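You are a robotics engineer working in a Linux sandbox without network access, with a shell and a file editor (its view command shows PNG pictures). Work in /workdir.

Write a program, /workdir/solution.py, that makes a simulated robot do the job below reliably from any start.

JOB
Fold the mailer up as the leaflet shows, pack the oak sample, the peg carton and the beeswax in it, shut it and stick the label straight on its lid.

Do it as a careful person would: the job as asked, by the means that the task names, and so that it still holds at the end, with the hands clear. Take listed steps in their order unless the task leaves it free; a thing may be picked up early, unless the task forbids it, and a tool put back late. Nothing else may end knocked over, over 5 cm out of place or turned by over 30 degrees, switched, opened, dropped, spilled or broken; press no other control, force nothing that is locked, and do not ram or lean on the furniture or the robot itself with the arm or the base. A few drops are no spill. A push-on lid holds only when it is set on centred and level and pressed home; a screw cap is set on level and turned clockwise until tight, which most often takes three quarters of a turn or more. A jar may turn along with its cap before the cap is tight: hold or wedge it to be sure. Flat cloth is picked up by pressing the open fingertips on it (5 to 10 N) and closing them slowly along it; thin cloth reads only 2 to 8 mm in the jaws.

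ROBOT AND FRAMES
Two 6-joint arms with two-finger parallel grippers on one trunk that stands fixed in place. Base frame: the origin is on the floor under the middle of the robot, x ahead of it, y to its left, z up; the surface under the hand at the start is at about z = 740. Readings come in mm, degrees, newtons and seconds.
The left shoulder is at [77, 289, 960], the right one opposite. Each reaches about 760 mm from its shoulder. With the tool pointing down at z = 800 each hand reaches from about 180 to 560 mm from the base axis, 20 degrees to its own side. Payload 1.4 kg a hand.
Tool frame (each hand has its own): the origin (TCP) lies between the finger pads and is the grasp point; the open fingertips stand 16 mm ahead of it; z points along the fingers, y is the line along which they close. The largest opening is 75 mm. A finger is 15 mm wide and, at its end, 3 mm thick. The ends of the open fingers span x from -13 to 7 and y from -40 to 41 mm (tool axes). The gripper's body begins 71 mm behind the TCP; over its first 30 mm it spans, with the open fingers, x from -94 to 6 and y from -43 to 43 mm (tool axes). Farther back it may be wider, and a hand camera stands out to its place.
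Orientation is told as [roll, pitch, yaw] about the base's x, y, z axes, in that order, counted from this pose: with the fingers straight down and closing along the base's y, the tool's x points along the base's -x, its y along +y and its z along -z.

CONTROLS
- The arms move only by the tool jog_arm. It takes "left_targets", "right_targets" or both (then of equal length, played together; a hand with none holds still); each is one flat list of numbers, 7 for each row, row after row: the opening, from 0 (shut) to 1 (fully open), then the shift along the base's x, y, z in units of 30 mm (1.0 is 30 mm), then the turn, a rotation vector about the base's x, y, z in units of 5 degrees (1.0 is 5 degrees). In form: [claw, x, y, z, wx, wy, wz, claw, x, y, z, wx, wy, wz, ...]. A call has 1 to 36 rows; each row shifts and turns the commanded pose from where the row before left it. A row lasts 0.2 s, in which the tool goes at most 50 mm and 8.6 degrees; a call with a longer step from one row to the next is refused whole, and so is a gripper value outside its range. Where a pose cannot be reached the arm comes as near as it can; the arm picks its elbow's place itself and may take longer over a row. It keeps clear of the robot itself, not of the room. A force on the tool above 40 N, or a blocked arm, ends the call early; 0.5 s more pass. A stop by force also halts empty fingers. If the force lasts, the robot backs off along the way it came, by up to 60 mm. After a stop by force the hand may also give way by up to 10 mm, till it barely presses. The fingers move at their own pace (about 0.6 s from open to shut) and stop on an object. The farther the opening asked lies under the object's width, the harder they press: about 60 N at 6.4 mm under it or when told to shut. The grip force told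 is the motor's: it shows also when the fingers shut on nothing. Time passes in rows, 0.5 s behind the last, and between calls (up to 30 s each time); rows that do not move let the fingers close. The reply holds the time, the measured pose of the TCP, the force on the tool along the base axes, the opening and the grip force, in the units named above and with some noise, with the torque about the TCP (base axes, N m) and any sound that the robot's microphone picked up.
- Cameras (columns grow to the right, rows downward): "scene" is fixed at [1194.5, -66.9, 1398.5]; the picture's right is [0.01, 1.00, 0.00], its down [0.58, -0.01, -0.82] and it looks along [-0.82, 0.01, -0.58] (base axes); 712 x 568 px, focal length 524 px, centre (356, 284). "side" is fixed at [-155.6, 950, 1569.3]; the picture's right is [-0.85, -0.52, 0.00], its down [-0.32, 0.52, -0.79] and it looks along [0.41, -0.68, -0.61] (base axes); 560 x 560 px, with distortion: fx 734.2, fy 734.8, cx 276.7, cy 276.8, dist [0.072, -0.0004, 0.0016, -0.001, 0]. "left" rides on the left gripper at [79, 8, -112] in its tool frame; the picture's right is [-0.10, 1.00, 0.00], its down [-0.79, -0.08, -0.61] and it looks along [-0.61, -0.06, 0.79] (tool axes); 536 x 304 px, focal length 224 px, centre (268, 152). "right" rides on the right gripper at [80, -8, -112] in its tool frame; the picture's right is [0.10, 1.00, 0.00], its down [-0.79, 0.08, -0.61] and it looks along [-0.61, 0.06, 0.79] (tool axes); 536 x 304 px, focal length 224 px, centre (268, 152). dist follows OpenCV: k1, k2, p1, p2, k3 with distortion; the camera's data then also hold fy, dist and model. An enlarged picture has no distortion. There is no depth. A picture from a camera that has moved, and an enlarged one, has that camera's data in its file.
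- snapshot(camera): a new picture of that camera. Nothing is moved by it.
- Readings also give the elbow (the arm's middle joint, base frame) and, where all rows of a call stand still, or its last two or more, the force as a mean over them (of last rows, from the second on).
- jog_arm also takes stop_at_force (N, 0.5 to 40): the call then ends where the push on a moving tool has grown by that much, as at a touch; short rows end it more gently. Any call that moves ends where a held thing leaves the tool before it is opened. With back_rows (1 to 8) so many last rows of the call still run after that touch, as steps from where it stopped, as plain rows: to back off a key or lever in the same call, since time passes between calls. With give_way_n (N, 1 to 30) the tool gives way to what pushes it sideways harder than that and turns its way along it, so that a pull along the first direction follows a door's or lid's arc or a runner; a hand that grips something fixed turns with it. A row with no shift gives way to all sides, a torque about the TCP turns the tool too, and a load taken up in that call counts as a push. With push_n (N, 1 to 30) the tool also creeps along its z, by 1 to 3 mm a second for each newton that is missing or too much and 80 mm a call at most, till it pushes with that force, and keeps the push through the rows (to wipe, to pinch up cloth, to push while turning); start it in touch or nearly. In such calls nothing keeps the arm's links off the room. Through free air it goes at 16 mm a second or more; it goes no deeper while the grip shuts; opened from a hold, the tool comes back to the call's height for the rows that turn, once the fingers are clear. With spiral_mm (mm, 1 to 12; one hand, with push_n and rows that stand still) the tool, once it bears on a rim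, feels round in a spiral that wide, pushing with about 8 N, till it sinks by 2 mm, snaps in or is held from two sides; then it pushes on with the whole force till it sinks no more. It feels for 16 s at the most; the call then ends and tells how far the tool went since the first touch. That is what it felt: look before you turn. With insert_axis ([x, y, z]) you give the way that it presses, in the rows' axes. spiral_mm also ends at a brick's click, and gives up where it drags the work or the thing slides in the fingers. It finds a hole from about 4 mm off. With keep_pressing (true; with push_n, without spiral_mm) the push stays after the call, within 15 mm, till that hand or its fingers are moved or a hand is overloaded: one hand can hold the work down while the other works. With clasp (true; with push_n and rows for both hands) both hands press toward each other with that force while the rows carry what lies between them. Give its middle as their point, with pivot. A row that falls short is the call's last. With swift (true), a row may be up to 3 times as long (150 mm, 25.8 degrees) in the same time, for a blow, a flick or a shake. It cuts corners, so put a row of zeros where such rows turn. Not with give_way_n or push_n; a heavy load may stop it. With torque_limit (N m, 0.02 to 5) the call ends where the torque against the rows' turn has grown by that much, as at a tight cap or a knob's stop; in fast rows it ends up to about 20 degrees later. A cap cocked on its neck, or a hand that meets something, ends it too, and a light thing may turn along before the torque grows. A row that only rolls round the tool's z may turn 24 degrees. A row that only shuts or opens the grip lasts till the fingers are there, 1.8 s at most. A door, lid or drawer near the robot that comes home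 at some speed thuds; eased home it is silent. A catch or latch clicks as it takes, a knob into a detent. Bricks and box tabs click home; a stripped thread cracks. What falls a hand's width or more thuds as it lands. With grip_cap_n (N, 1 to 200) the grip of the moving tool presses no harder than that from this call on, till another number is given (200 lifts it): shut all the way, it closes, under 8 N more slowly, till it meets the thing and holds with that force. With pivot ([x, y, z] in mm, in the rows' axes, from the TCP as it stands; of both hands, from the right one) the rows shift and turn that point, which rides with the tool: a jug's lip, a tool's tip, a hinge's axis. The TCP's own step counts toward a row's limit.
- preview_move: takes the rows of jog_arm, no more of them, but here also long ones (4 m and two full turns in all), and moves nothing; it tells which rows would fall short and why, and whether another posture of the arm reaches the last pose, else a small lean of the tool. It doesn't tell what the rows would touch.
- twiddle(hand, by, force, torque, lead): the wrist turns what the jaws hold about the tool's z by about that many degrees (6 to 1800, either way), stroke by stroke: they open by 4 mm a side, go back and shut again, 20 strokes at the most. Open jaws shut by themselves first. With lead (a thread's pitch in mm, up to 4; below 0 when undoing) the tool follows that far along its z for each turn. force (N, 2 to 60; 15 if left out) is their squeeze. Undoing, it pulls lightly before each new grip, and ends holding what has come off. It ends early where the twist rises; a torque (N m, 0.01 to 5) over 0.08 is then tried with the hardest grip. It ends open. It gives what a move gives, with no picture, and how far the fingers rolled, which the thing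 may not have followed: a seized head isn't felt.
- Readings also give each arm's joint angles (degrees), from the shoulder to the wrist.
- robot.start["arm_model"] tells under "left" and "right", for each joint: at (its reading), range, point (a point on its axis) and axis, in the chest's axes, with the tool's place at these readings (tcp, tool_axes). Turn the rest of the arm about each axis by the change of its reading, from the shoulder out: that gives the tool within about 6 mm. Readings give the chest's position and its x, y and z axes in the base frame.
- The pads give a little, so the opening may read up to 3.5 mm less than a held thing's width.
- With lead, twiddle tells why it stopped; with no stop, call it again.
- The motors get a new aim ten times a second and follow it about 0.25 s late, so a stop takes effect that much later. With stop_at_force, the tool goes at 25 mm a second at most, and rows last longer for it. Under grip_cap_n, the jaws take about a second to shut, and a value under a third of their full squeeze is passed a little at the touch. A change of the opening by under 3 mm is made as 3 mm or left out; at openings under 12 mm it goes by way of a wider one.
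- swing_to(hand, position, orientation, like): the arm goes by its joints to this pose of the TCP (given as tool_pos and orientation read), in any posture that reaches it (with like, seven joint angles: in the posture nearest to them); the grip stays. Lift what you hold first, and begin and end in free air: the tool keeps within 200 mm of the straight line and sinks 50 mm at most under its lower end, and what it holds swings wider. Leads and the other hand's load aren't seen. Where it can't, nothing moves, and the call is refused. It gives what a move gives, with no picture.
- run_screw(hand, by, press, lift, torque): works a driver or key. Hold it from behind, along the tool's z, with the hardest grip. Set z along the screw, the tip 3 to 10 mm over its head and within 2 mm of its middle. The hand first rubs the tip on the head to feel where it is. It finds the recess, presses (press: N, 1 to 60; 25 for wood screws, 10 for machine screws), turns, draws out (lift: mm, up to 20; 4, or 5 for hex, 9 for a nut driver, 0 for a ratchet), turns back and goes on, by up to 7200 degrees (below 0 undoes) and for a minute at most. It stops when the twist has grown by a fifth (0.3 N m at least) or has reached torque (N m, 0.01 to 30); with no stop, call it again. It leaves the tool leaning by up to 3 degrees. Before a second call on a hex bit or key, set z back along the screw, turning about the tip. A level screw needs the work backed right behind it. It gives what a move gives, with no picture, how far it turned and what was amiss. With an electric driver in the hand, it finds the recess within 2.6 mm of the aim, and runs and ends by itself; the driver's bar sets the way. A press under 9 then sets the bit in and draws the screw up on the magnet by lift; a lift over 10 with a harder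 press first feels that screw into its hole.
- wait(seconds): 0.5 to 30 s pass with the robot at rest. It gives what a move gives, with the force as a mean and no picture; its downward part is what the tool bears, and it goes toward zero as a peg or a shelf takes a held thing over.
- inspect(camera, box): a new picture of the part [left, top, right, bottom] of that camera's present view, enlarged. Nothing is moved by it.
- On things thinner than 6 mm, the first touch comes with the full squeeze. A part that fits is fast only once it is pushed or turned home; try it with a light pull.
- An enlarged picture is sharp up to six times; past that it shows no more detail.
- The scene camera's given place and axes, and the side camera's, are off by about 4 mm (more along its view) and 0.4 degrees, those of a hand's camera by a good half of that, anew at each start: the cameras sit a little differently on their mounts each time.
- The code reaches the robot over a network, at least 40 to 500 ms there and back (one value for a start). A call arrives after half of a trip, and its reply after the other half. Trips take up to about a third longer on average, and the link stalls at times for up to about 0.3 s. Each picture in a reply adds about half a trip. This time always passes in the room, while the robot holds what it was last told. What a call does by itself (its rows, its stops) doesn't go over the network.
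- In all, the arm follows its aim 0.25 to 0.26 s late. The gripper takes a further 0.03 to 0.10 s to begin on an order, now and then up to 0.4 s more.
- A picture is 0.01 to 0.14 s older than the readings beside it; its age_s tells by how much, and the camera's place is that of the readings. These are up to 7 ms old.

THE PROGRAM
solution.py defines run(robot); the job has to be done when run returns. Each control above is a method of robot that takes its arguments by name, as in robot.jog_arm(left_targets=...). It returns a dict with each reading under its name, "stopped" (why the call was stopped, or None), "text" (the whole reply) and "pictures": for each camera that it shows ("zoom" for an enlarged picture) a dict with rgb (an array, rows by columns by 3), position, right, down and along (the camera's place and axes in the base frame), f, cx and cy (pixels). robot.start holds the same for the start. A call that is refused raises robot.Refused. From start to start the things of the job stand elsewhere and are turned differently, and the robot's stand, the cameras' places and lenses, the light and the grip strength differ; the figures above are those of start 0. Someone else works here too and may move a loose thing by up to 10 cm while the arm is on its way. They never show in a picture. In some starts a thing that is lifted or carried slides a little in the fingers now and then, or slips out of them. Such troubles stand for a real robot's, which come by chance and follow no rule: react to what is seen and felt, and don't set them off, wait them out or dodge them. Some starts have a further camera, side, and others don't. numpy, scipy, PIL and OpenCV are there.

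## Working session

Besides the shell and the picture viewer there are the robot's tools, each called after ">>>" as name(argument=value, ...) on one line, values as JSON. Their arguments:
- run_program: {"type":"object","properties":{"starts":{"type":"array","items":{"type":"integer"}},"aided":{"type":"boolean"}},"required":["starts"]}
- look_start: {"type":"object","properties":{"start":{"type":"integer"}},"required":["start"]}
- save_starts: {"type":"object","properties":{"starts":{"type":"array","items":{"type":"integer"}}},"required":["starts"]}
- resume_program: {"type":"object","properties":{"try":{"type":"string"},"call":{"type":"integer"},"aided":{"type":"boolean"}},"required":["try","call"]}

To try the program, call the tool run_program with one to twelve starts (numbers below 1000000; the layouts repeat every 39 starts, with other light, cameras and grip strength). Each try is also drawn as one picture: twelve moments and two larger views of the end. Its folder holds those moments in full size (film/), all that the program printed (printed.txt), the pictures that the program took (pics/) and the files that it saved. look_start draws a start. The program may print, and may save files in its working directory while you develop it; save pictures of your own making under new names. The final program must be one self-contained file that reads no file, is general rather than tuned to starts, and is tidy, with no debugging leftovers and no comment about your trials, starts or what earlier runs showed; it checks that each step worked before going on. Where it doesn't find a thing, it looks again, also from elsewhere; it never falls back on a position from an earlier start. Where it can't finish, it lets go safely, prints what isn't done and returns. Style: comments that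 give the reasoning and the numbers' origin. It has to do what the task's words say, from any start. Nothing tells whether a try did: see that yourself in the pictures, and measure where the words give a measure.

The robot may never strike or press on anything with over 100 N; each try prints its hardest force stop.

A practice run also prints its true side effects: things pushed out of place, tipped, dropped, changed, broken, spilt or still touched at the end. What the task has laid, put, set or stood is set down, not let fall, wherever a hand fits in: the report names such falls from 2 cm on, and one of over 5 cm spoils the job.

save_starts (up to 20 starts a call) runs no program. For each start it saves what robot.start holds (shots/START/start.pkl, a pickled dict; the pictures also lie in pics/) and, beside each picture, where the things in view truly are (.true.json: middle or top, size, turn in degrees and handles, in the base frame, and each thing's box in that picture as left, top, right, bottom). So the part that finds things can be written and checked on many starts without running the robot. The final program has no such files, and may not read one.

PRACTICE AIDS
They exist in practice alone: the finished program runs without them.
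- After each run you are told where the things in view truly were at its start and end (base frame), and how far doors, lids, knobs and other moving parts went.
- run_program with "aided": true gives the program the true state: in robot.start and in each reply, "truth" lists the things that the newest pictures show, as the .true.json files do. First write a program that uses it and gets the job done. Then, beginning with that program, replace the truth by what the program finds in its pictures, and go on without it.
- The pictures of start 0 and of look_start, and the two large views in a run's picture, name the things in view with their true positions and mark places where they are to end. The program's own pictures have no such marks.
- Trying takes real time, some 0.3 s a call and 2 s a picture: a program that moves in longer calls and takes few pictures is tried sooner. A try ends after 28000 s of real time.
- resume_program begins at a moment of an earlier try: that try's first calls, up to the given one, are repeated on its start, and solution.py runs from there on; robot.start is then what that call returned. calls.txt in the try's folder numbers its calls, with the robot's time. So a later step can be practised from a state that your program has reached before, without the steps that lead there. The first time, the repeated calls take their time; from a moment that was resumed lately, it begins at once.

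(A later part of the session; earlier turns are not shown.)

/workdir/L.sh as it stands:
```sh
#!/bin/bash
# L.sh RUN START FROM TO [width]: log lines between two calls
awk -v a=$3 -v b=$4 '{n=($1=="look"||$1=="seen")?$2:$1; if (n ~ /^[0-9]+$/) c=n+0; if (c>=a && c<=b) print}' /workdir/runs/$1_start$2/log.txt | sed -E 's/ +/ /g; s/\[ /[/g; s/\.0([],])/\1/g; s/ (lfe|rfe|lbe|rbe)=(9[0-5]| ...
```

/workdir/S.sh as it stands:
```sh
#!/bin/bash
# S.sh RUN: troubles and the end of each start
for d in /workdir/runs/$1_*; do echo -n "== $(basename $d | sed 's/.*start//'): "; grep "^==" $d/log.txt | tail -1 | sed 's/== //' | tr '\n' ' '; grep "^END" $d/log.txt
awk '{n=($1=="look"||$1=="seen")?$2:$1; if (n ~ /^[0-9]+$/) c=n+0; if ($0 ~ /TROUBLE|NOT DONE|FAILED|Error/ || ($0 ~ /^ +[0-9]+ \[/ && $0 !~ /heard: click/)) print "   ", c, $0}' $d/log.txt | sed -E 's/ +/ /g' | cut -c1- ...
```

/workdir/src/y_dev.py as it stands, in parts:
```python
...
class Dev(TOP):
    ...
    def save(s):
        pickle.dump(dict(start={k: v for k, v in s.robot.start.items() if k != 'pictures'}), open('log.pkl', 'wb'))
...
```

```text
truly, at the start (base frame, mm): mailer middle [274.0, -94.0, 741.0], turned -88.0 degrees; oak sample middle [466.0, 149.0, 748.0], turned -97.0 degrees; mailer inside top [278.0, -94.0, 743.0], turned -88.0 degrees; peg carton middle [361.0, 220.0, 748.0], turned 70.0 degrees; beeswax middle [255.0, 235.0, 748.0], turned 60.0 degrees; label middle [486.0, -346.0, 815.0], turned -91.0 degrees; mailer back wall middle [367.0, -92.0, 741.0], turned to -0.0 degrees (shut 90.0, open 0.0); mailer right back ear middle [369.0, -208.0, 741.0], turned to 0.0 degrees (shut 90.0, open 0.0); mailer right outer wall middle [277.0, -222.0, 741.0], turned to -0.0 degrees (shut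 90.0, open 0.0); mailer front wall middle [180.0, -97.0, 741.0], turned to -0.0 degrees (shut 90.0, open 0.0); mailer right wall top middle [278.0, -260.0, 741.0], turned to 0.0 degrees (shut 90.0, open 0.0); mailer lid middle [459.0, -89.0, 741.0], turned to -0.0 degrees (shut 90.0, open 0.0); mailer left wall top middle [269.0, 72.0, 741.0], turned to 0.0 degrees (shut 90.0, open 0.0); mailer left inner wall middle [268.0, 109.0, 741.0], turned to 0.0 degrees (shut 90.0, open 0.0); mailer right front ear middle [185.0, -213.0, 741.0], turned to -0.0 degrees (shut 90.0, open 0.0); mailer left back ear middle [362.0, 25.0, 741.0], turned to 0.0 degrees (shut 90.0, open 0.0)
truly, at the end (base frame, mm): mailer middle [390.0, 1.0, 741.0], turned -92.0 degrees; beeswax middle [387.0, 8.0, 783.0], turned 66.0 degrees; label middle [389.0, -23.0, 810.0], turned -92.0 degrees; mailer left wall top middle [394.0, 91.0, 811.0], turned to 89.9 degrees (shut 90.0, open 0.0); mailer right wall top middle [387.0, -90.0, 811.0], turned to 80.2 degrees (shut 90.0, open 0.0); mailer right outer wall middle [387.0, -93.0, 776.0], turned to 89.7 degrees (shut 90.0, open 0.0); mailer left outer wall middle [394.0, 94.0, 776.0], turned to 89.6 degrees (shut 90.0, open 0.0); mailer right inner wall middle [387.0, -86.0, 778.0], turned to 99.1 degrees (shut 90.0, open 0.0); mailer left inner wall middle [394.0, 87.0, 777.0], turned to 89.5 degrees (shut 90.0, open 0.0); mailer left lid wing middle [395.0, 81.0, 783.0], turned to 92.0 degrees (shut 90.0, open 0.0); mailer right lid wing middle [388.0, -80.0, 783.0], turned to 92.9 degrees (shut 90.0, open 0.0); mailer lid middle [391.0, 1.0, 808.0], turned to 91.1 degrees (shut 90.0, open 0.0); label feeder middle [519.0, -347.0, 777.0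], turned -91.0 degrees; mailer tuck flap middle [334.0, 3.0, 775.0], turned to 88.5 degrees (shut 90.0, open 0.0); mailer front wall middle [331.0, 3.0, 776.0], turned to 89.3 degrees (shut 90.0, open 0.0); mailer back wall middle [449.0, -2.0, 776.0], turned to 91.1 degrees (shut 90.0, open 0.0)
truly, parts that move: mailer back wall turns from 90 (shut) to 0 (open) degrees: -0 at the start, -0.1 to 92.3 on the way, 91.1 at the end; mailer right back ear turns from 90 (shut) to 0 (open) degrees: 0 at the start, 0 to 172 on the way, 90.1 at the end; mailer right outer wall turns from 90 (shut) to 0 (open) degrees: -0 at the start, -3.2 to 90.4 on the way, 89.7 at the end; mailer front wall turns from 90 (shut) to 0 (open) degrees: -0 at the start, -1.3 to 92.3 on the way, 89.3 at the end; mailer right wall top turns from 90 (shut) to 0 (open) degrees: 0 at the start, -0.6 to 98.1 on the way, 80.2 at the end; mailer lid turns from 90 (shut) to 0 (open) degrees: -0 at the start, -60.4 to 91.4 on the way, 91.1 at the end; mailer left wall top turns from 90 (shut) to 0 (open) degrees: 0 at the start, -0.6 to 98.2 on the way, 89.9 at the end; mailer left inner wall turns from 90 (shut) to 0 (open) degrees: 0 at the start, -0.2 to 102.8 on the way, 89.5 at the end

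start 0: the program ran to its end; ended at 1037 s after 639 calls; force stops 0; side effects: none; picture: runs/061_start0/film.png
truly, at the start (base frame, mm): mailer middle [351.0, -181.0, 741.0], turned -100.0 degrees; oak sample middle [370.0, 132.0, 748.0], turned -42.0 degrees; mailer inside top [355.0, -181.0, 743.0], turned -100.0 degrees; peg carton middle [431.0, 276.0, 748.0], turned -57.0 degrees; beeswax middle [258.0, 293.0, 748.0], turned -12.0 degrees; label middle [443.0, -487.0, 815.0], turned -50.0 degrees; mailer front wall middle [259.0, -164.0, 741.0], turned to 0.0 degrees (shut 90.0, open 0.0); mailer back wall middle [443.0, -197.0, 741.0], turned to -0.0 degrees (shut 90.0, open 0.0); mailer right outer wall middle [329.0, -307.0, 741.0], turned to -0.0 degrees (shut 90.0, open 0.0); mailer left inner wall middle [386.0, 20.0, 741.0], turned to 0.0 degrees (shut 90.0, open 0.0); mailer right front ear middle [240.0, -279.0, 741.0], turned to -0.0 degrees (shut 90.0, open 0.0); mailer right back ear middle [421.0, -311.0, 741.0], turned to 0.0 degrees (shut 90.0, open 0.0); mailer left outer wall middle [373.0, -54.0, 741.0], turned to -0.0 degrees (shut 90.0, open 0.0); mailer left wall top middle [379.0, -17.0, 741.0], turned to 0.0 degrees (shut 90.0, open 0.0); mailer right wall top middle [322.0, -344.0, 741.0], turned to 0.0 degrees (shut 90.0, open 0.0); mailer left front ear middle [280.0, -50.0, 741.0], turned to -0.0 degrees (shut 90.0, open 0.0)
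truly, at the end (base frame, mm): mailer middle [386.0, 2.0, 741.0], turned -88.0 degrees; oak sample middle [381.0, 1.0, 751.0], turned -88.0 degrees; mailer inside top [390.0, 3.0, 743.0], turned -88.0 degrees; peg carton middle [387.0, -6.0, 767.0], turned -88.0 degrees; beeswax middle [382.0, 9.0, 783.0], turned -19.0 degrees; label middle [392.0, -17.0, 810.0], turned 91.0 degrees; mailer left wall top middle [383.0, 93.0, 811.0], turned to 86.9 degrees (shut 90.0, open 0.0); mailer right wall top middle [389.0, -88.0, 811.0], turned to 85.2 degrees (shut 90.0, open 0.0); mailer left outer wall middle [383.0, 96.0, 776.0], turned to 89.6 degrees (shut 90.0, open 0.0); mailer right outer wall middle [389.0, -91.0, 776.0], turned to 89.6 degrees (shut 90.0, open 0.0); mailer right front ear middle [356.0, -89.0, 775.0], turned to 89.5 degrees (shut 90.0, open 0.0); mailer left front ear middle [350.0, 91.0, 775.0], turned to 89.6 degrees (shut 90.0, open 0.0); mailer left inner wall middle [383.0, 89.0, 777.0], turned to 92.5 degrees (shut 90.0, open 0.0); mailer right inner wall middle [389.0, -84.0, 777.0], turned to 94.2 degrees (shut 90.0, open 0.0); mailer right lid wing middle [391.0, -78.0, 783.0], turned to 92.6 degrees (shut 90.0, open 0.0); mailer left lid wing middle [385.0, 82.0, 783.0], turned to 94.3 degrees (shut 90.0, open 0.0)
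truly, parts that move: mailer front wall turns from 90 (shut) to 0 (open) degrees: 0 at the start, -1.2 to 92.3 on the way, 89.4 at the end; mailer back wall turns from 90 (shut) to 0 (open) degrees: -0 at the start, -0.2 to 92.3 on the way, 90.8 at the end; mailer right outer wall turns from 90 (shut) to 0 (open) degrees: -0 at the start, -5.7 to 90.4 on the way, 89.6 at the end; mailer left inner wall turns from 90 (shut) to 0 (open) degrees: 0 at the start, -1.1 to 105.1 on the way, 92.5 at the end; mailer right front ear turns from 90 (shut) to 0 (open) degrees: -0 at the start, -0 to 172 on the way, 89.5 at the end; mailer right back ear turns from 90 (shut) to 0 (open) degrees: 0 at the start, 0 to 172 on the way, 89.5 at the end; mailer left outer wall turns from 90 (shut) to 0 (open) degrees: -0 at the start, -5 to 90.4 on the way, 89.6 at the end; mailer left wall top turns from 90 (shut) to 0 (open) degrees: 0 at the start, -1.3 to 98.2 on the way, 86.9 at the end

start 3: the program ran to its end; ended at 650 s after 424 calls; force stops 0; side effects: none; picture: runs/061_start3/film.png
truly, at the start (base frame, mm): mailer middle [456.0, -129.0, 741.0], turned -101.0 degrees; oak sample middle [451.0, 205.0, 748.0], turned 13.0 degrees; mailer inside top [460.0, -130.0, 743.0], turned -101.0 degrees; peg carton middle [233.0, 109.0, 748.0], turned -146.0 degrees; beeswax middle [276.0, -62.0, 748.0], turned -104.0 degrees; label middle [242.0, -312.0, 815.0], turned -65.0 degrees; mailer left front ear middle [388.0, 3.0, 741.0], turned to -0.0 degrees (shut 90.0, open 0.0); label feeder middle [272.0, -298.0, 777.0], turned -65.0 degrees; mailer front wall middle [365.0, -111.0, 741.0], turned to 0.0 degrees (shut 90.0, open 0.0); mailer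 right front ear middle [343.0, -225.0, 741.0], turned to -0.0 degrees (shut 90.0, open 0.0); mailer left outer wall middle [481.0, -4.0, 741.0], turned to -0.0 degrees (shut 90.0, open 0.0); mailer left wall top middle [488.0, 34.0, 741.0], turned to 0.0 degrees (shut 90.0, open 0.0); mailer left inner wall middle [496.0, 70.0, 741.0], turned to 0.0 degrees (shut 90.0, open 0.0); mailer right outer wall middle [431.0, -255.0, 741.0], turned to -0.0 degrees (shut 90.0, open 0.0); mailer right wall top middle [424.0, -292.0, 741.0], turned to 0.0 degrees (shut 90.0, open 0.0); mailer right inner wall middle [417.0, -328.0, 741.0], turned to 0.0 degrees (shut 90.0, open 0.0)
truly, at the end (base frame, mm): mailer middle [421.0, -15.0, 742.0], turned -116.0 degrees; oak sample middle [508.0, 279.0, 748.0], turned -32.0 degrees; mailer inside top [425.0, -17.0, 743.0], turned -116.0 degrees; peg carton middle [366.0, 327.0, 748.0], turned -180.0 degrees; beeswax middle [283.0, 274.0, 748.0], turned -56.0 degrees; label middle [242.0, -312.0, 815.0], turned -65.0 degrees; mailer left inner wall middle [510.0, 167.0, 742.0], turned to 0.2 degrees (shut 90.0, open 0.0); mailer right inner wall middle [332.0, -198.0, 742.0], turned to 0.4 degrees (shut 90.0, open 0.0); mailer right wall top middle [348.0, -164.0, 742.0], turned to 0.5 degrees (shut 90.0, open 0.0); mailer left wall top middle [494.0, 134.0, 742.0], turned to 0.3 degrees (shut 90.0, open 0.0); label feeder middle [272.0, -298.0, 777.0], turned -65.0 degrees; mailer right outer wall middle [365.0, -130.0, 742.0], turned to 0.0 degrees (shut 90.0, open 0.0); mailer left outer wall middle [477.0, 100.0, 742.0], turned to -0.0 degrees (shut 90.0, open 0.0); mailer right front ear middle [299.0, -55.0, 768.0], turned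 to 91.6 degrees (shut 90.0, open 0.0); mailer left front ear middle [378.0, 106.0, 768.0], turned to 90.8 degrees (shut 90.0, open 0.0); mailer right back ear middle [463.0, -140.0, 768.0], turned to 79.9 degrees (shut 90.0, open 0.0)
truly, parts that move: mailer left front ear turns from 90 (shut) to 0 (open) degrees: -0 at the start, -0 to 172 on the way, 90.8 at the end; mailer front wall turns from 90 (shut) to 0 (open) degrees: 0 at the start, 0 to 0.9 on the way, 0.1 at the end; mailer right front ear turns from 90 (shut) to 0 (open) degrees: -0 at the start, -0 to 172 on the way, 91.6 at the end; mailer left outer wall turns from 90 (shut) to 0 (open) degrees: -0 at the start, -0 to 0.3 on the way, -0 at the end; mailer left wall top turns from 90 (shut) to 0 (open) degrees: 0 at the start, 0 to 1.1 on the way, 0.3 at the end; mailer left inner wall turns from 90 (shut) to 0 (open) degrees: 0 at the start, -0.1 to 1 on the way, 0.2 at the end; mailer right outer wall turns from 90 (shut) to 0 (open) degrees: -0 at the start, -3 to 5.8 on the way, 0 at the end; mailer right wall top turns from 90 (shut) to 0 (open) degrees: 0 at the start, -0.9 to 4.8 on the way, 0.5 at the end

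start 5: the program ran to its end; ended at 894 s after 539 calls; force stops 0; side effects: none; picture: runs/061_start5/film.png
truly, at the start (base frame, mm): mailer middle [271.0, 93.0, 741.0], turned -94.0 degrees; oak sample middle [461.0, 371.0, 748.0], turned -39.0 degrees; mailer inside top [275.0, 93.0, 743.0], turned -94.0 degrees; peg carton middle [351.0, 403.0, 748.0], turned -92.0 degrees; beeswax middle [337.0, 497.0, 748.0], turned -69.0 degrees; label middle [397.0, -247.0, 815.0], turned -119.0 degrees; mailer left inner wall middle [284.0, 296.0, 741.0], turned to 0.0 degrees (shut 90.0, open 0.0); mailer left wall top middle [282.0, 259.0, 741.0], turned to 0.0 degrees (shut 90.0, open 0.0); mailer right outer wall middle [263.0, -35.0, 741.0], turned to -0.0 degrees (shut 90.0, open 0.0); mailer left outer wall middle [279.0, 221.0, 741.0], turned to -0.0 degrees (shut 90.0, open 0.0); mailer right wall top middle [261.0, -72.0, 741.0], turned to 0.0 degrees (shut 90.0, open 0.0); mailer right back ear middle [356.0, -29.0, 741.0], turned to 0.0 degrees (shut 90.0, open 0.0); mailer left back ear middle [371.0, 204.0, 741.0], turned to 0.0 degrees (shut 90.0, open 0.0); mailer right front ear middle [172.0, -17.0, 741.0], turned to -0.0 degrees (shut 90.0, open 0.0); mailer back wall middle [365.0, 87.0, 741.0], turned to -0.0 degrees (shut 90.0, open 0.0); mailer right inner wall middle [259.0, -109.0, 741.0], turned to 0.0 degrees (shut 90.0, open 0.0)
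truly, at the end (base frame, mm): mailer middle [395.0, 6.0, 741.0], turned -90.0 degrees; oak sample middle [394.0, 15.0, 751.0], turned -90.0 degrees; mailer inside top [399.0, 6.0, 743.0], turned -90.0 degrees; peg carton middle [284.0, 405.0, 748.0], turned 136.0 degrees; beeswax middle [337.0, 497.0, 748.0], turned -69.0 degrees; label middle [397.0, -247.0, 815.0], turned -119.0 degrees; label feeder middle [426.0, -263.0, 777.0], turned -119.0 degrees; mailer left wall top middle [395.0, 96.0, 811.0], turned to 85.7 degrees (shut 90.0, open 0.0); mailer right wall top middle [396.0, -84.0, 811.0], turned to 81.4 degrees (shut 90.0, open 0.0); mailer left lid wing middle [484.0, 114.0, 860.0], turned to 1.2 degrees (shut 90.0, open 0.0); mailer left outer wall middle [395.0, 100.0, 776.0], turned to 89.6 degrees (shut 90.0, open 0.0); mailer right outer wall middle [396.0, -87.0, 776.0], turned to 89.7 degrees (shut 90.0, open 0.0); mailer right lid wing middle [485.0, -101.0, 860.0], turned to 1.2 degrees (shut 90.0, open 0.0); mailer right front ear middle [363.0, -84.0, 775.0], turned to 89.5 degrees (shut 90.0, open 0.0); mailer left inner wall middle [395.0, 93.0, 777.0], turned to 93.6 degrees (shut 90.0, open 0.0); mailer right inner wall middle [396.0, -80.0, 778.0], turned to 97.9 degrees (shut 90.0, open 0.0)
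truly, parts that move: mailer left inner wall turns from 90 (shut) to 0 (open) degrees: 0 at the start, -0.1 to 105.7 on the way, 93.6 at the end; mailer left wall top turns from 90 (shut) to 0 (open) degrees: 0 at the start, -0.4 to 98.3 on the way, 85.7 at the end; mailer right outer wall turns from 90 (shut) to 0 (open) degrees: -0 at the start, -3.5 to 90.4 on the way, 89.7 at the end; mailer left outer wall turns from 90 (shut) to 0 (open) degrees: -0 at the start, -2.8 to 90.4 on the way, 89.6 at the end; mailer right wall top turns from 90 (shut) to 0 (open) degrees: 0 at the start, -0.7 to 98.3 on the way, 81.4 at the end; mailer right back ear turns from 90 (shut) to 0 (open) degrees: 0 at the start, 0 to 172 on the way, 89.5 at the end; mailer left back ear turns from 90 (shut) to 0 (open) degrees: 0 at the start, 0 to 172 on the way, 89.5 at the end; mailer right front ear turns from 90 (shut) to 0 (open) degrees: -0 at the start, -0 to 172 on the way, 89.5 at the end

start 8: the program ran to its end; ended at 956 s after 590 calls; force stops 1, the hardest at 40 N; side effects: care label is still touched; picture: runs/061_start8/film.png
truly, at the start (base frame, mm): mailer middle [326.0, 70.0, 741.0], turned -84.0 degrees; oak sample middle [426.0, 302.0, 748.0], turned 86.0 degrees; mailer inside top [330.0, 70.0, 743.0], turned -84.0 degrees; peg carton middle [569.0, 365.0, 748.0], turned 141.0 degrees; beeswax middle [396.0, 436.0, 748.0], turned 162.0 degrees; label middle [351.0, -332.0, 815.0], turned -105.0 degrees; mailer right front ear middle [247.0, -56.0, 741.0], turned to -0.0 degrees (shut 90.0, open 0.0); mailer right outer wall middle [340.0, -57.0, 741.0], turned to -0.0 degrees (shut 90.0, open 0.0); mailer front wall middle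 [233.0, 59.0, 741.0], turned to 0.0 degrees (shut 90.0, open 0.0); mailer right wall top middle [344.0, -95.0, 741.0], turned to 0.0 degrees (shut 90.0, open 0.0); mailer right inner wall middle [349.0, -132.0, 741.0], turned to 0.0 degrees (shut 90.0, open 0.0); mailer right back ear middle [430.0, -35.0, 741.0], turned to 0.0 degrees (shut 90.0, open 0.0); mailer back wall middle [419.0, 80.0, 741.0], turned to -0.0 degrees (shut 90.0, open 0.0); mailer left front ear middle [221.0, 175.0, 741.0], turned to -0.0 degrees (shut 90.0, open 0.0); mailer left outer wall middle [311.0, 197.0, 741.0], turned to -0.0 degrees (shut 90.0, open 0.0); mailer right lid wing middle [522.0, -16.0, 741.0], turned to 0.0 degrees (shut 90.0, open 0.0)
truly, at the end (base frame, mm): mailer middle [391.0, 8.0, 741.0], turned -91.0 degrees; oak sample middle [388.0, 12.0, 751.0], turned 89.0 degrees; mailer inside top [395.0, 8.0, 743.0], turned -91.0 degrees; label middle [358.0, -335.0, 829.0], turned -105.0 degrees; label feeder middle [383.0, -341.0, 777.0], turned -105.0 degrees; mailer right front ear middle [357.0, -82.0, 775.0], turned to 89.5 degrees (shut 90.0, open 0.0); mailer right wall top middle [390.0, -82.0, 811.0], turned to 85.9 degrees (shut 90.0, open 0.0); mailer right outer wall middle [390.0, -85.0, 776.0], turned to 89.6 degrees (shut 90.0, open 0.0); mailer right inner wall middle [390.0, -78.0, 777.0], turned to 93.5 degrees (shut 90.0, open 0.0); mailer right lid wing middle [391.0, -73.0, 784.0], turned to 92.8 degrees (shut 90.0, open 0.0); mailer left wall top middle [392.0, 98.0, 811.0], turned to 86.1 degrees (shut 90.0, open 0.0); mailer right back ear middle [422.0, -82.0, 774.0], turned to 89.5 degrees (shut 90.0, open 0.0); mailer left front ear middle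 [359.0, 98.0, 775.0], turned to 89.5 degrees (shut 90.0, open 0.0); mailer left outer wall middle [392.0, 102.0, 776.0], turned to 89.6 degrees (shut 90.0, open 0.0); mailer left inner wall middle [392.0, 94.0, 777.0], turned to 93.3 degrees (shut 90.0, open 0.0); mailer left lid wing middle [392.0, 89.0, 784.0], turned to 92.4 degrees (shut 90.0, open 0.0)
truly, parts that move: mailer right front ear turns from 90 (shut) to 0 (open) degrees: -0 at the start, -0 to 172 on the way, 89.5 at the end; mailer right outer wall turns from 90 (shut) to 0 (open) degrees: -0 at the start, -4.8 to 90.4 on the way, 89.6 at the end; mailer front wall turns from 90 (shut) to 0 (open) degrees: 0 at the start, -1.1 to 92.3 on the way, 89.2 at the end; mailer right wall top turns from 90 (shut) to 0 (open) degrees: 0 at the start, -1.3 to 97.9 on the way, 85.9 at the end; mailer right inner wall turns from 90 (shut) to 0 (open) degrees: 0 at the start, -0.9 to 108.9 on the way, 93.5 at the end; mailer right back ear turns from 90 (shut) to 0 (open) degrees: 0 at the start, 0 to 172 on the way, 89.5 at the end; mailer back wall turns from 90 (shut) to 0 (open) degrees: -0 at the start, -0.2 to 92.3 on the way, 91.1 at the end; mailer left front ear turns from 90 (shut) to 0 (open) degrees: -0 at the start, -0 to 172 on the way, 89.5 at the end

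start 11: the program ran to its end; ended at 1162 s after 664 calls; force stops 0; side effects: none; picture: runs/061_start11/film.png
truly, at the start (base frame, mm): mailer middle [263.0, 101.0, 741.0], turned -96.0 degrees; oak sample middle [515.0, 300.0, 748.0], turned -84.0 degrees; mailer inside top [267.0, 100.0, 743.0], turned -96.0 degrees; peg carton middle [315.0, 410.0, 748.0], turned 17.0 degrees; beeswax middle [427.0, 307.0, 748.0], turned -133.0 degrees; label middle [419.0, -313.0, 815.0], turned -119.0 degrees; mailer right outer wall middle [249.0, -26.0, 741.0], turned to -0.0 degrees (shut 90.0, open 0.0); mailer right wall top middle [245.0, -64.0, 741.0], turned to 0.0 degrees (shut 90.0, open 0.0); mailer right back ear middle [342.0, -24.0, 741.0], turned to 0.0 degrees (shut 90.0, open 0.0); mailer right inner wall middle [241.0, -101.0, 741.0], turned to 0.0 degrees (shut 90.0, open 0.0); mailer right front ear middle [159.0, -5.0, 741.0], turned to -0.0 degrees (shut 90.0, open 0.0); mailer back wall middle [356.0, 91.0, 741.0], turned to -0.0 degrees (shut 90.0, open 0.0); mailer right lid wing middle [436.0, -26.0, 741.0], turned to 0.0 degrees (shut 90.0, open 0.0); mailer front wall middle [170.0, 111.0, 741.0], turned to -0.0 degrees (shut 90.0, open 0.0); mailer lid middle [447.0, 81.0, 741.0], turned to -0.0 degrees (shut 90.0, open 0.0); mailer left inner wall middle [284.0, 303.0, 741.0], turned to 0.0 degrees (shut 90.0, open 0.0)
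truly, at the end (base frame, mm): mailer middle [392.0, 2.0, 741.0], turned -93.0 degrees; oak sample middle [388.0, 10.0, 751.0], turned 86.0 degrees; peg carton middle [387.0, -2.0, 767.0], turned -93.0 degrees; beeswax middle [390.0, 9.0, 783.0], turned -117.0 degrees; label middle [389.0, -21.0, 810.0], turned -94.0 degrees; mailer right wall top middle [387.0, -88.0, 810.0], turned to 90.6 degrees (shut 90.0, open 0.0); mailer left wall top middle [397.0, 92.0, 810.0], turned to 91.0 degrees (shut 90.0, open 0.0); mailer right outer wall middle [386.0, -92.0, 776.0], turned to 89.6 degrees (shut 90.0, open 0.0); mailer left outer wall middle [397.0, 95.0, 776.0], turned to 89.6 degrees (shut 90.0, open 0.0); mailer right inner wall middle [387.0, -85.0, 776.0], turned to 88.8 degrees (shut 90.0, open 0.0); mailer left front ear middle [364.0, 93.0, 775.0], turned to 89.7 degrees (shut 90.0, open 0.0); mailer right lid wing middle [388.0, -78.0, 783.0], turned to 94.5 degrees (shut 90.0, open 0.0); mailer left inner wall middle [397.0, 88.0, 776.0], turned to 88.4 degrees (shut 90.0, open 0.0); mailer right back ear middle [418.0, -90.0, 774.0], turned to 89.5 degrees (shut 90.0, open 0.0); mailer left lid wing middle [397.0, 81.0, 783.0], turned to 94.2 degrees (shut 90.0, open 0.0); mailer left back ear middle [429.0, 90.0, 774.0], turned to 89.6 degrees (shut 90.0, open 0.0)
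truly, parts that move: mailer right outer wall turns from 90 (shut) to 0 (open) degrees: -0 at the start, -4.1 to 90.4 on the way, 89.6 at the end; mailer right wall top turns from 90 (shut) to 0 (open) degrees: 0 at the start, -0.8 to 98 on the way, 90.6 at the end; mailer right back ear turns from 90 (shut) to 0 (open) degrees: 0 at the start, 0 to 172 on the way, 89.5 at the end; mailer right inner wall turns from 90 (shut) to 0 (open) degrees: 0 at the start, -0.4 to 102.5 on the way, 88.8 at the end; mailer right front ear turns from 90 (shut) to 0 (open) degrees: -0 at the start, -0 to 172 on the way, 91 at the end; mailer back wall turns from 90 (shut) to 0 (open) degrees: -0 at the start, -0.1 to 92.3 on the way, 91.1 at the end; mailer right lid wing turns from 90 (shut) to 0 (open) degrees: 0 at the start, 0 to 172 on the way, 94.5 at the end; mailer front wall turns from 90 (shut) to 0 (open) degrees: -0 at the start, -1.2 to 92.3 on the way, 89.3 at the end
```

```bash
cd /workdir; cp -r src bak/src_061; ./S.sh 061 | cut -c1-190 | grep -v "stops so far" | head -70
```

```text
== 0: stick the label done at call 639 t=1037 END 639 1037.3 cpu 36 wall 1603 MB 275
== 1: stick the label done at call 733 t=1114 END 733 1114.3 cpu 36 wall 1702 MB 220
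 516 516 ['stopped in row 7 (left hand): the held thing left the tool; the commanded pose is now the measured one', ('stopped in row 7 (left hand)', '
 516 TROUBLE pack stopped in row 7 (left hand): the held thing left the tool; the commanded pose is now the measured one
== 10: stick the label done at call 661 t=1063 END 661 1063.4 cpu 36 wall 1595 MB 289
== 11: stick the label done at call 664 t=1162 END 664 1162.0 cpu 37 wall 1724 MB 268
== 12: shut the lid done at call 653 t=989 END 658 998.1 cpu 34 wall 1492 MB 273
 178 178 ['stopped in row 17 (right hand): the force on the tool passed its limit at 40 N (the readings are from after the stop); the commanded pose i
 178 TROUBLE fold the right front ear stopped in row 17 (right hand): the force on the tool passed its limit at 40 N (the readings are from after the 
== 2: stick the label done at call 696 t=1071 END 696 1071.1 cpu 40 wall 1649 MB 303
 50 TROUBLE make room the peg carton is not in the jaws
 393 393 ['stopped in row 5 (left hand): the force on the tool passed its limit at 40 N (the readings are from after the stop); the commanded pose is 
 393 TROUBLE raise the walls and roll the right side stopped in row 5 (left hand): the force on the tool passed its limit at 40 N (the readings are fr
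== 3: fold the left front ear done at call 345 t=518 END 424 649.7 cpu 39 wall 917 MB 243
 193 TROUBLE fold the right back ear the mailer could not be brought within reach
 359 TROUBLE crease the right flap the mailer has been moved
 378 TROUBLE crease the right flap the mailer has been moved
 398 TROUBLE crease the right flap the mailer has been moved
 418 TROUBLE crease the right flap the mailer has been moved
 424 FAILED crease the right flap could not crease the right flap
== 36: raise the walls and roll the right side done at call 404 t=611 END 677 1085.9 cpu 50 wall 1818 MB 296
 374 374 ['stopped in row 6 (left hand): the force on the tool passed its limit at 40 N (the readings are from after the stop); the commanded pose is 
 374 TROUBLE raise the walls and roll the right side stopped in row 6 (left hand): the force on the tool passed its limit at 40 N (the readings are fr
== 4: stick the label done at call 642 t=1094 END 642 1094.5 cpu 35 wall 1653 MB 289
== 5: bring the box done at call 467 t=796 END 539 892.9 cpu 36 wall 1293 MB 261
 509 TROUBLE pack the oak sample was not found
 517 TROUBLE pack no finger fits behind the oak sample
 525 TROUBLE pack no finger fits behind the oak sample
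 533 TROUBLE pack no finger fits behind the oak sample
 539 FAILED pack 0 could not pack
== 6: stick the label done at call 676 t=1033 END 676 1032.8 cpu 36 wall 1561 MB 257
 485 485 ['stopped in row 4 (left hand): the held thing left the tool; the commanded pose is now the measured one', ('stopped in row 4 (left hand)', '
 485 TROUBLE pack stopped in row 4 (left hand): the held thing left the tool; the commanded pose is now the measured one
== 8: shut the lid done at call 577 t=929 END 590 955.7 cpu 31 wall 1457 MB 301
 590 590 ['stopped in row 2 (right hand): the force on the tool passed its limit at 40 N (the readings are from after the stop); the commanded pose is
 590 FAILED stick the label stopped in row 2 (right hand): the force on the tool passed its limit at 40 N (the readings are from after the stop); the 
```

```bash
cd /workdir && cat src/l_label.py
```

```text
# ---------------------------------------------------------------- the label

# Where the leaflet shows the label, in the mailer's frame.
LABEL_SPOT = shift(20.5, 0, 72)
# The label hangs 87 mm from the grip, and has to pass over the feeder and the box.
LABEL_WAY = 175
LID_HOLDS = [aim((89, 27, 73), -59, (22, 8)), aim((89, 20, 73), -75, (28, 14)), aim((88, 0, 73), -90, (25, 8))]


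def label_jaws(slant, side, tilt, free, width=0.0):
    """The jaws round the label's near end, in its frame. They come in `slant` degrees off its length, with either
    `side` up, and the label is bent up by `tilt` about a line `free` mm from the grip."""
    grip, fingers = np.array([-22 * sin(slant), -37, 0]), np.array([sin(slant), cos(slant), 0])
    level = pose(np.c_[np.cross(side * Z, fingers), side * Z, fingers], grip) @ shift(z=-12)
    return Aim(spin(-X, tilt, grip + free * Y) @ level, width)


def under_edge(slant, side, tilt, raised, behind=0.0):
    """The lower pad on the label's edge while that is bent up by `raised` degrees, 29 mm from the feeder's rim.
    The upper fingertip stays 13 mm over the label."""
    width = np.interp(raised, (0, tilt), (min((17 * sin(tilt) + 13) / cos(tilt), OPEN), 16))
    edge = 29 * np.array([0, cos(tilt) - cos(raised), sin(raised) - sin(tilt)])
    return label_jaws(slant, side, tilt, 16, width).moved(shift(*edge + (width / 2 - behind) * np.array([0, sin(tilt), cos(tilt)])))


def laying(slant, side, tilt, turn, free, width=0.0, back=0.0):
    return label_jaws(slant, side, tilt, free, width).moved(LABEL_SPOT @ spin(Z, turn) @ shift(y=-back))


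def leaving(*plan):
    return [laying(*plan, 14, 14, back) for back in (0, 36)]


class Labeller(Shutter):
    """The feeder stands on the right, so the right hand takes the label."""

    def plan_label(self):
        """The grip's slant and side, the tilts at the feeder and on the lid, and the label's turn on the lid."""
        feeder, box = self.room.feeder()[:1], [(self.world.floor(), (-95, -61, 0), (95, 61, 60))]
        slants, sides, tilts = np.arange(-75, 76, 7.5), (1, -1), np.array([30, 40, 45, 50, 55, 60, 66])

        def costs(frame, boxes, poses):
            aims = [[one.moved(frame) for one in poses(slant, side, tilt)] for slant in slants for side in sides for tilt in tilts]
            margins = []
            for stage in [*zip(*aims), [raised_to(way[-1], TABLE + LABEL_WAY) for way in aims]]:
                tools, widths = np.array([one.tool for one in stage]), np.array([one.width for one in stage])
                margins += [self.hand_margins("right", tools, boxes, widths), (hand_points(tools, widths)[0][..., 2].min(1) - TABLE) / 12]
            return shortfall(np.min(margins, 0)).reshape(-1, len(tilts))

        take = 0.004 * np.abs(tilts - 57) + costs(self.room.label.frame(), feeder, lambda *grip: [
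            under_edge(*grip, 0, 7), under_edge(*grip, 0, 7).drawn_back(35), label_jaws(*grip, 16), label_jaws(*grip, 90)])
        plans = []
        for turn in (0, 180):
            lay = 0.006 * np.abs(tilts - 45) + costs(self.world.floor(), feeder + box, lambda *grip: [*leaving(*grip, turn), laying(*grip, turn, 87)])
            for k, (slant, side) in enumerate((slant, side) for slant in slants for side in sides):
                gap = self.best_hold(leaving(slant, side, tilts[lay[k].argmin()], turn))[1]
                plans.append((take[k].min() + lay[k].min() + shortfall(gap / 30) + 0.002 * abs(slant) + turn / 1000,
                              slant, side, tilts[take[k].argmin()], tilts[lay[k].argmin()], turn))
        self.say('label plan', min(plans))
        self.require(min(plans)[0] < 1.5, "the label cannot be reached")
        return min(plans)[1:]

    def look_at_label(self):
        """Looks down on the label's place with the right hand; tells whether the label is there."""
        label = self.room.label
        overs = [aim(solid(label.place, TABLE + 140), camera, solid(lean * heading(camera), 0), OPEN)
                 for lean in (0, -12, 12) for camera in range(0, 360, 15)]
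        margins = self.hand_margins("right", np.array([over.tool for over in overs]), self.room.feeder())
        self.travel("right", overs[np.argmax(np.minimum(margins, 2))], 120)
        return self.spot(label, self.toned([self.view("right")]), 130)

    def take_label(self, slant, side, tilt):
        frame = self.room.label.frame()
        around = under_edge(slant, side, tilt, 0, 7).moved(frame)
        self.travel("right", around.drawn_back(35), 130, within=2)
        self.go(right=[around], within=1.5, speed=60)
        self.push(30, 1, right=[under_edge(slant, side, tilt, raised).moved(frame) for raised in steps(0, tilt, 12)])
        self.push(50, 4, grip_cap_n=200, right=[label_jaws(slant, side, tilt, 16).moved(frame)]); self.show("label pinched", "right")
        peeled = label_jaws(slant, side, tilt, 90).moved(frame)
        self.push(50, 1, right=[peeled, raised_to(peeled, TABLE + LABEL_WAY)]); self.show("label peeled", "right")

    def best_hold(self, clear_of):
        """The way for the left hand to hold the shut box that keeps farthest from the right hand's aims, and that gap."""
        def gap(hold):
            both = self.placed("left", [hold] * len(clear_of)), self.placed("right", clear_of)
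            return arms_apart(*[(np.array([one.tool for one in aims]), np.array([one.width for one in aims])) for aims in both]).min()

        return max(((hold, gap(hold)) for hold in LID_HOLDS), key=lambda pair: pair[1])

    def hold_lid(self, *clear_of):
        on = self.best_hold(clear_of)[0]
        self.travel("left", self.placed("left", [on.moved(shift(25, 0, 40))])[0], 105)
        self.move("left", on.moved(shift(z=7)), within=2)
        self.press("left", on, on.but(force=(-3, 0, -16)), rest=1); self.show("holds", "left")

    def lay_label(self, *plan):
        """Rolls the label on from its far end. The lower pad sticks to the glue, and is drawn out from under the tail."""
        self.move("right", laying(*plan, 87).moved(shift(z=14)), within=1.5, speed=90); self.show("label over", "right")
        self.press("right", laying(*plan, 80), speed=40, rest=1)
        self.press("right", laying(*plan, 14), speed=40, rest=1); self.show("label laid", "right")
        opened, drawn = leaving(*plan)
        self.hold_lid(opened, drawn)
        self.press("right", opened, rest=3)
        self.press("right", drawn, speed=40, rest=1); self.show("label left", "right")
        self.move("right", drawn.moved(shift(z=35)))
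        self.let_go("left")

    def wipe_label(self, turn):
        """Strokes across the label with the shut fingertips, which are 15 mm wide, from its far end to its tail."""
        lanes = np.linspace(43, -43, 7) * cos(turn)
        path = [touch(apply(LABEL_SPOT, (side * 32 * (-1) ** k, lane, 0)), -Z, -90, (20, 0), 0, (side * (-1) ** k, 0, -4))
                for k, lane in enumerate(lanes) for side in (-1, 1)]
        above = [end.but(force=NOTHING).moved(shift(z=8)) for end in (path[0], path[-1])]
        self.travel("right", self.placed("right", above)[0], 105, within=2)
        self.hold_lid(*path)
        self.press("right", *path, above[1], speed=70); self.show("wiped", "right")
        self.park("right")
        self.let_go("left")

    def stick_label(self):
        label = self.room.label
        self.park(*HANDS)
        self.survey()
        self.stand_by("left")
        for _ in range(4):
            if not self.look_at_label():
                self.search_for(label)
                continue
            slant, side, at_feeder, on_lid, turn = self.plan_label()
            self.take_label(slant, side, at_feeder)
            # The jaws read 0.3 mm on the label, and 0 on nothing.
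            if self.arms["right"].width > 0.1:
                break
        else:
            raise Hindered("the label did not come off the feeder")
        (over,) = self.placed("right", [laying(slant, side, on_lid, turn, 87)])
        self.travel("right", raised_to(over, TABLE + LABEL_WAY), LABEL_WAY, speed=110)
        self.park("left")
        self.survey((), 3, ("left", "scene"))
        self.lay_label(slant, side, on_lid, turn)
        self.wipe_label(turn)
        self.survey()
        spot = self.world.floor() @ LABEL_SPOT
        label.place, label.yaw, label.base = flat(spot[:3, 3]), bearing(flat(spot[:3, 0])), 70
        self.require(self.spot(label, self.toned([self.view(hand) for hand in HANDS]), 50), "the label is not on the lid")
        self.require(abs(label.yaw - bearing(flat(spot[:3, 0]))) < 6, "the label is crooked")
```

```bash
cd /workdir && ./L.sh 061 8 580 600 200 | sed -E 's/ (row|low|rwt|lwt|riw|liw|fw|bw|ro|rt|ri|lo|lt|rlw|llw)=[0-9]+//g'; echo; ./L.sh 061 12 653 670 200| sed -E 's/ (row|low|rwt|lwt|riw|liw|fw|bw|ro|rt|ri|lo|lt|rlw|llw)=[0-9]+//g'; tail -12 runs/061_start12/log.txt | cut -c1-200; grep -h "label plan" runs/061_*/log.txt | sed 's/np.float64//g; s/np.int64//g'
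```

```text
 look 580 268/611 [390. 5.8 -90.2] fr=90 ba=87 li=89 tu=90 rw=91 li=90 lw=92 | M=391,8,741,-91,0
 seen 583 label 0.84 353-335j 75 err 1.7 -3.3 -0.0 z=815 tilt=0
label plan (np.float64(0.008), np.float64(0.0), -1, np.int64(55), np.int64(45), 0)
 590 ['stopped in row 2 (right hand): the force on the tool passed its limit at 40 N (the readings are from after the stop); the commanded pose is now the measured one', ('stops so far', '1, the harde
FAILED stick the label stopped in row 2 (right hand): the force on the tool passed its limit at 40 N (the readings are from after the stop); the commanded pose is now the measured one
END 590 955.7 cpu 31 wall 1457 MB 301

 653 [('stops so far', '1, the hardest at 40 N')]
== shut the lid done at call 653 t=989
 654 [('stops so far', '1, the hardest at 40 N')]
 look 656 252/602 [394.4 1.3 -93.3] fr=90 ba=89 li=89 tu=87 rfe=99 rw=94 li=90 lw=96 | M=395,6,741,-93,0
 657 [('stops so far', '1, the hardest at 40 N')]
 658 ['right hand out of reach, approached as far as the arm can: row 20 (row 20: joint 3, 4 at its end (1 is at the shoulder); short by 7.0 mm and 4.0 degrees)', ('stops so far', '1, the hardest at 4
FAILED stick the label a pose was out of reach
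END 658 998.1 cpu 34 wall 1492 MB 273
   648 [('stops so far', '1, the hardest at 40 N')]
   look 650 387/760 [393.    4.4 -93.2] fr=90 ba=90 li=89 tu=87 rfe=99 rbe=91 ro=90 rt=90 ri=90 rw=94 lfe=90 lbe=93 lo=90 lt=90 li=90 lw=95 | M=395,6,741,-93,0 rwt=91 rfe=91 rlw=94 row=90 riw=89 rbe=9
   651 [('stops so far', '1, the hardest at 40 N')]
   652 [('stops so far', '1, the hardest at 40 N')]
   653 [('stops so far', '1, the hardest at 40 N')]
== shut the lid done at call 653 t=989
   654 [('stops so far', '1, the hardest at 40 N')]
   look 656 252/602 [394.4   1.3 -93.3] fr=90 ba=89 li=89 tu=87 rfe=99 rbe=91 ro=90 rt=90 ri=90 rw=94 lfe=90 lbe=93 lo=90 lt=90 li=90 lw=96 | M=395,6,741,-93,0 rwt=91 lwt=88 row=90 low=90 rfe=90 riw=8
   657 [('stops so far', '1, the hardest at 40 N')]
   658 ['right hand out of reach, approached as far as the arm can: row 20 (row 20: joint 3, 4 at its end (1 is at the shoulder); short by 7.0 mm and 4.0 degrees)', ('stops so far', '1, the hardest at
FAILED stick the label a pose was out of reach
END 658 998.1 cpu 34 wall 1492 MB 273
label plan ((0.3526596412129436), (67.5), 1, (66), (45), 180)
label plan ((0.008), (0.0), -1, (55), (45), 0)
label plan ((0.3473947357212265), (67.5), 1, (60), (45), 180)
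label plan ((0.008), (0.0), -1, (55), (45), 0)
label plan ((0.33547858415894466), (60.0), 1, (60), (45), 180)
label plan ((0.29147637737845017), (0.0), -1, (55), (45), 0)
label plan ((0.417), (37.5), 1, (66), (66), 180)
label plan ((0.008), (0.0), -1, (55), (45), 0)
label plan ((0.008), (0.0), -1, (55), (45), 0)
```

```bash
cd /workdir && grep -A0 -E "^58[3-9]|^590" runs/061_start8/calls.txt | cut -c1-100; ls runs/061_start8/film | tail -5; python3 - <<'E'
from PIL import Image
import glob
im=Image.open('/workdir/runs/061_start8/film.png'); print(im.size)
w,h=im.size
im.crop((0,int(h*.55),w,h)).save('/workdir/tmp/m.png')
E
tail -5 runs/061_start8/printed.txt
```

```text
583 940.3 s snapshot
584 948.0 s jog_arm
585 948.8 s jog_arm
586 949.9 s jog_arm
587 950.9 s jog_arm
588 952.4 s jog_arm
589 954.7 s jog_arm
590 955.7 s jog_arm
07_530s.png
08_653s.png
09_774s.png
10_849s.png
11_956s.png
(1280, 1000)
```

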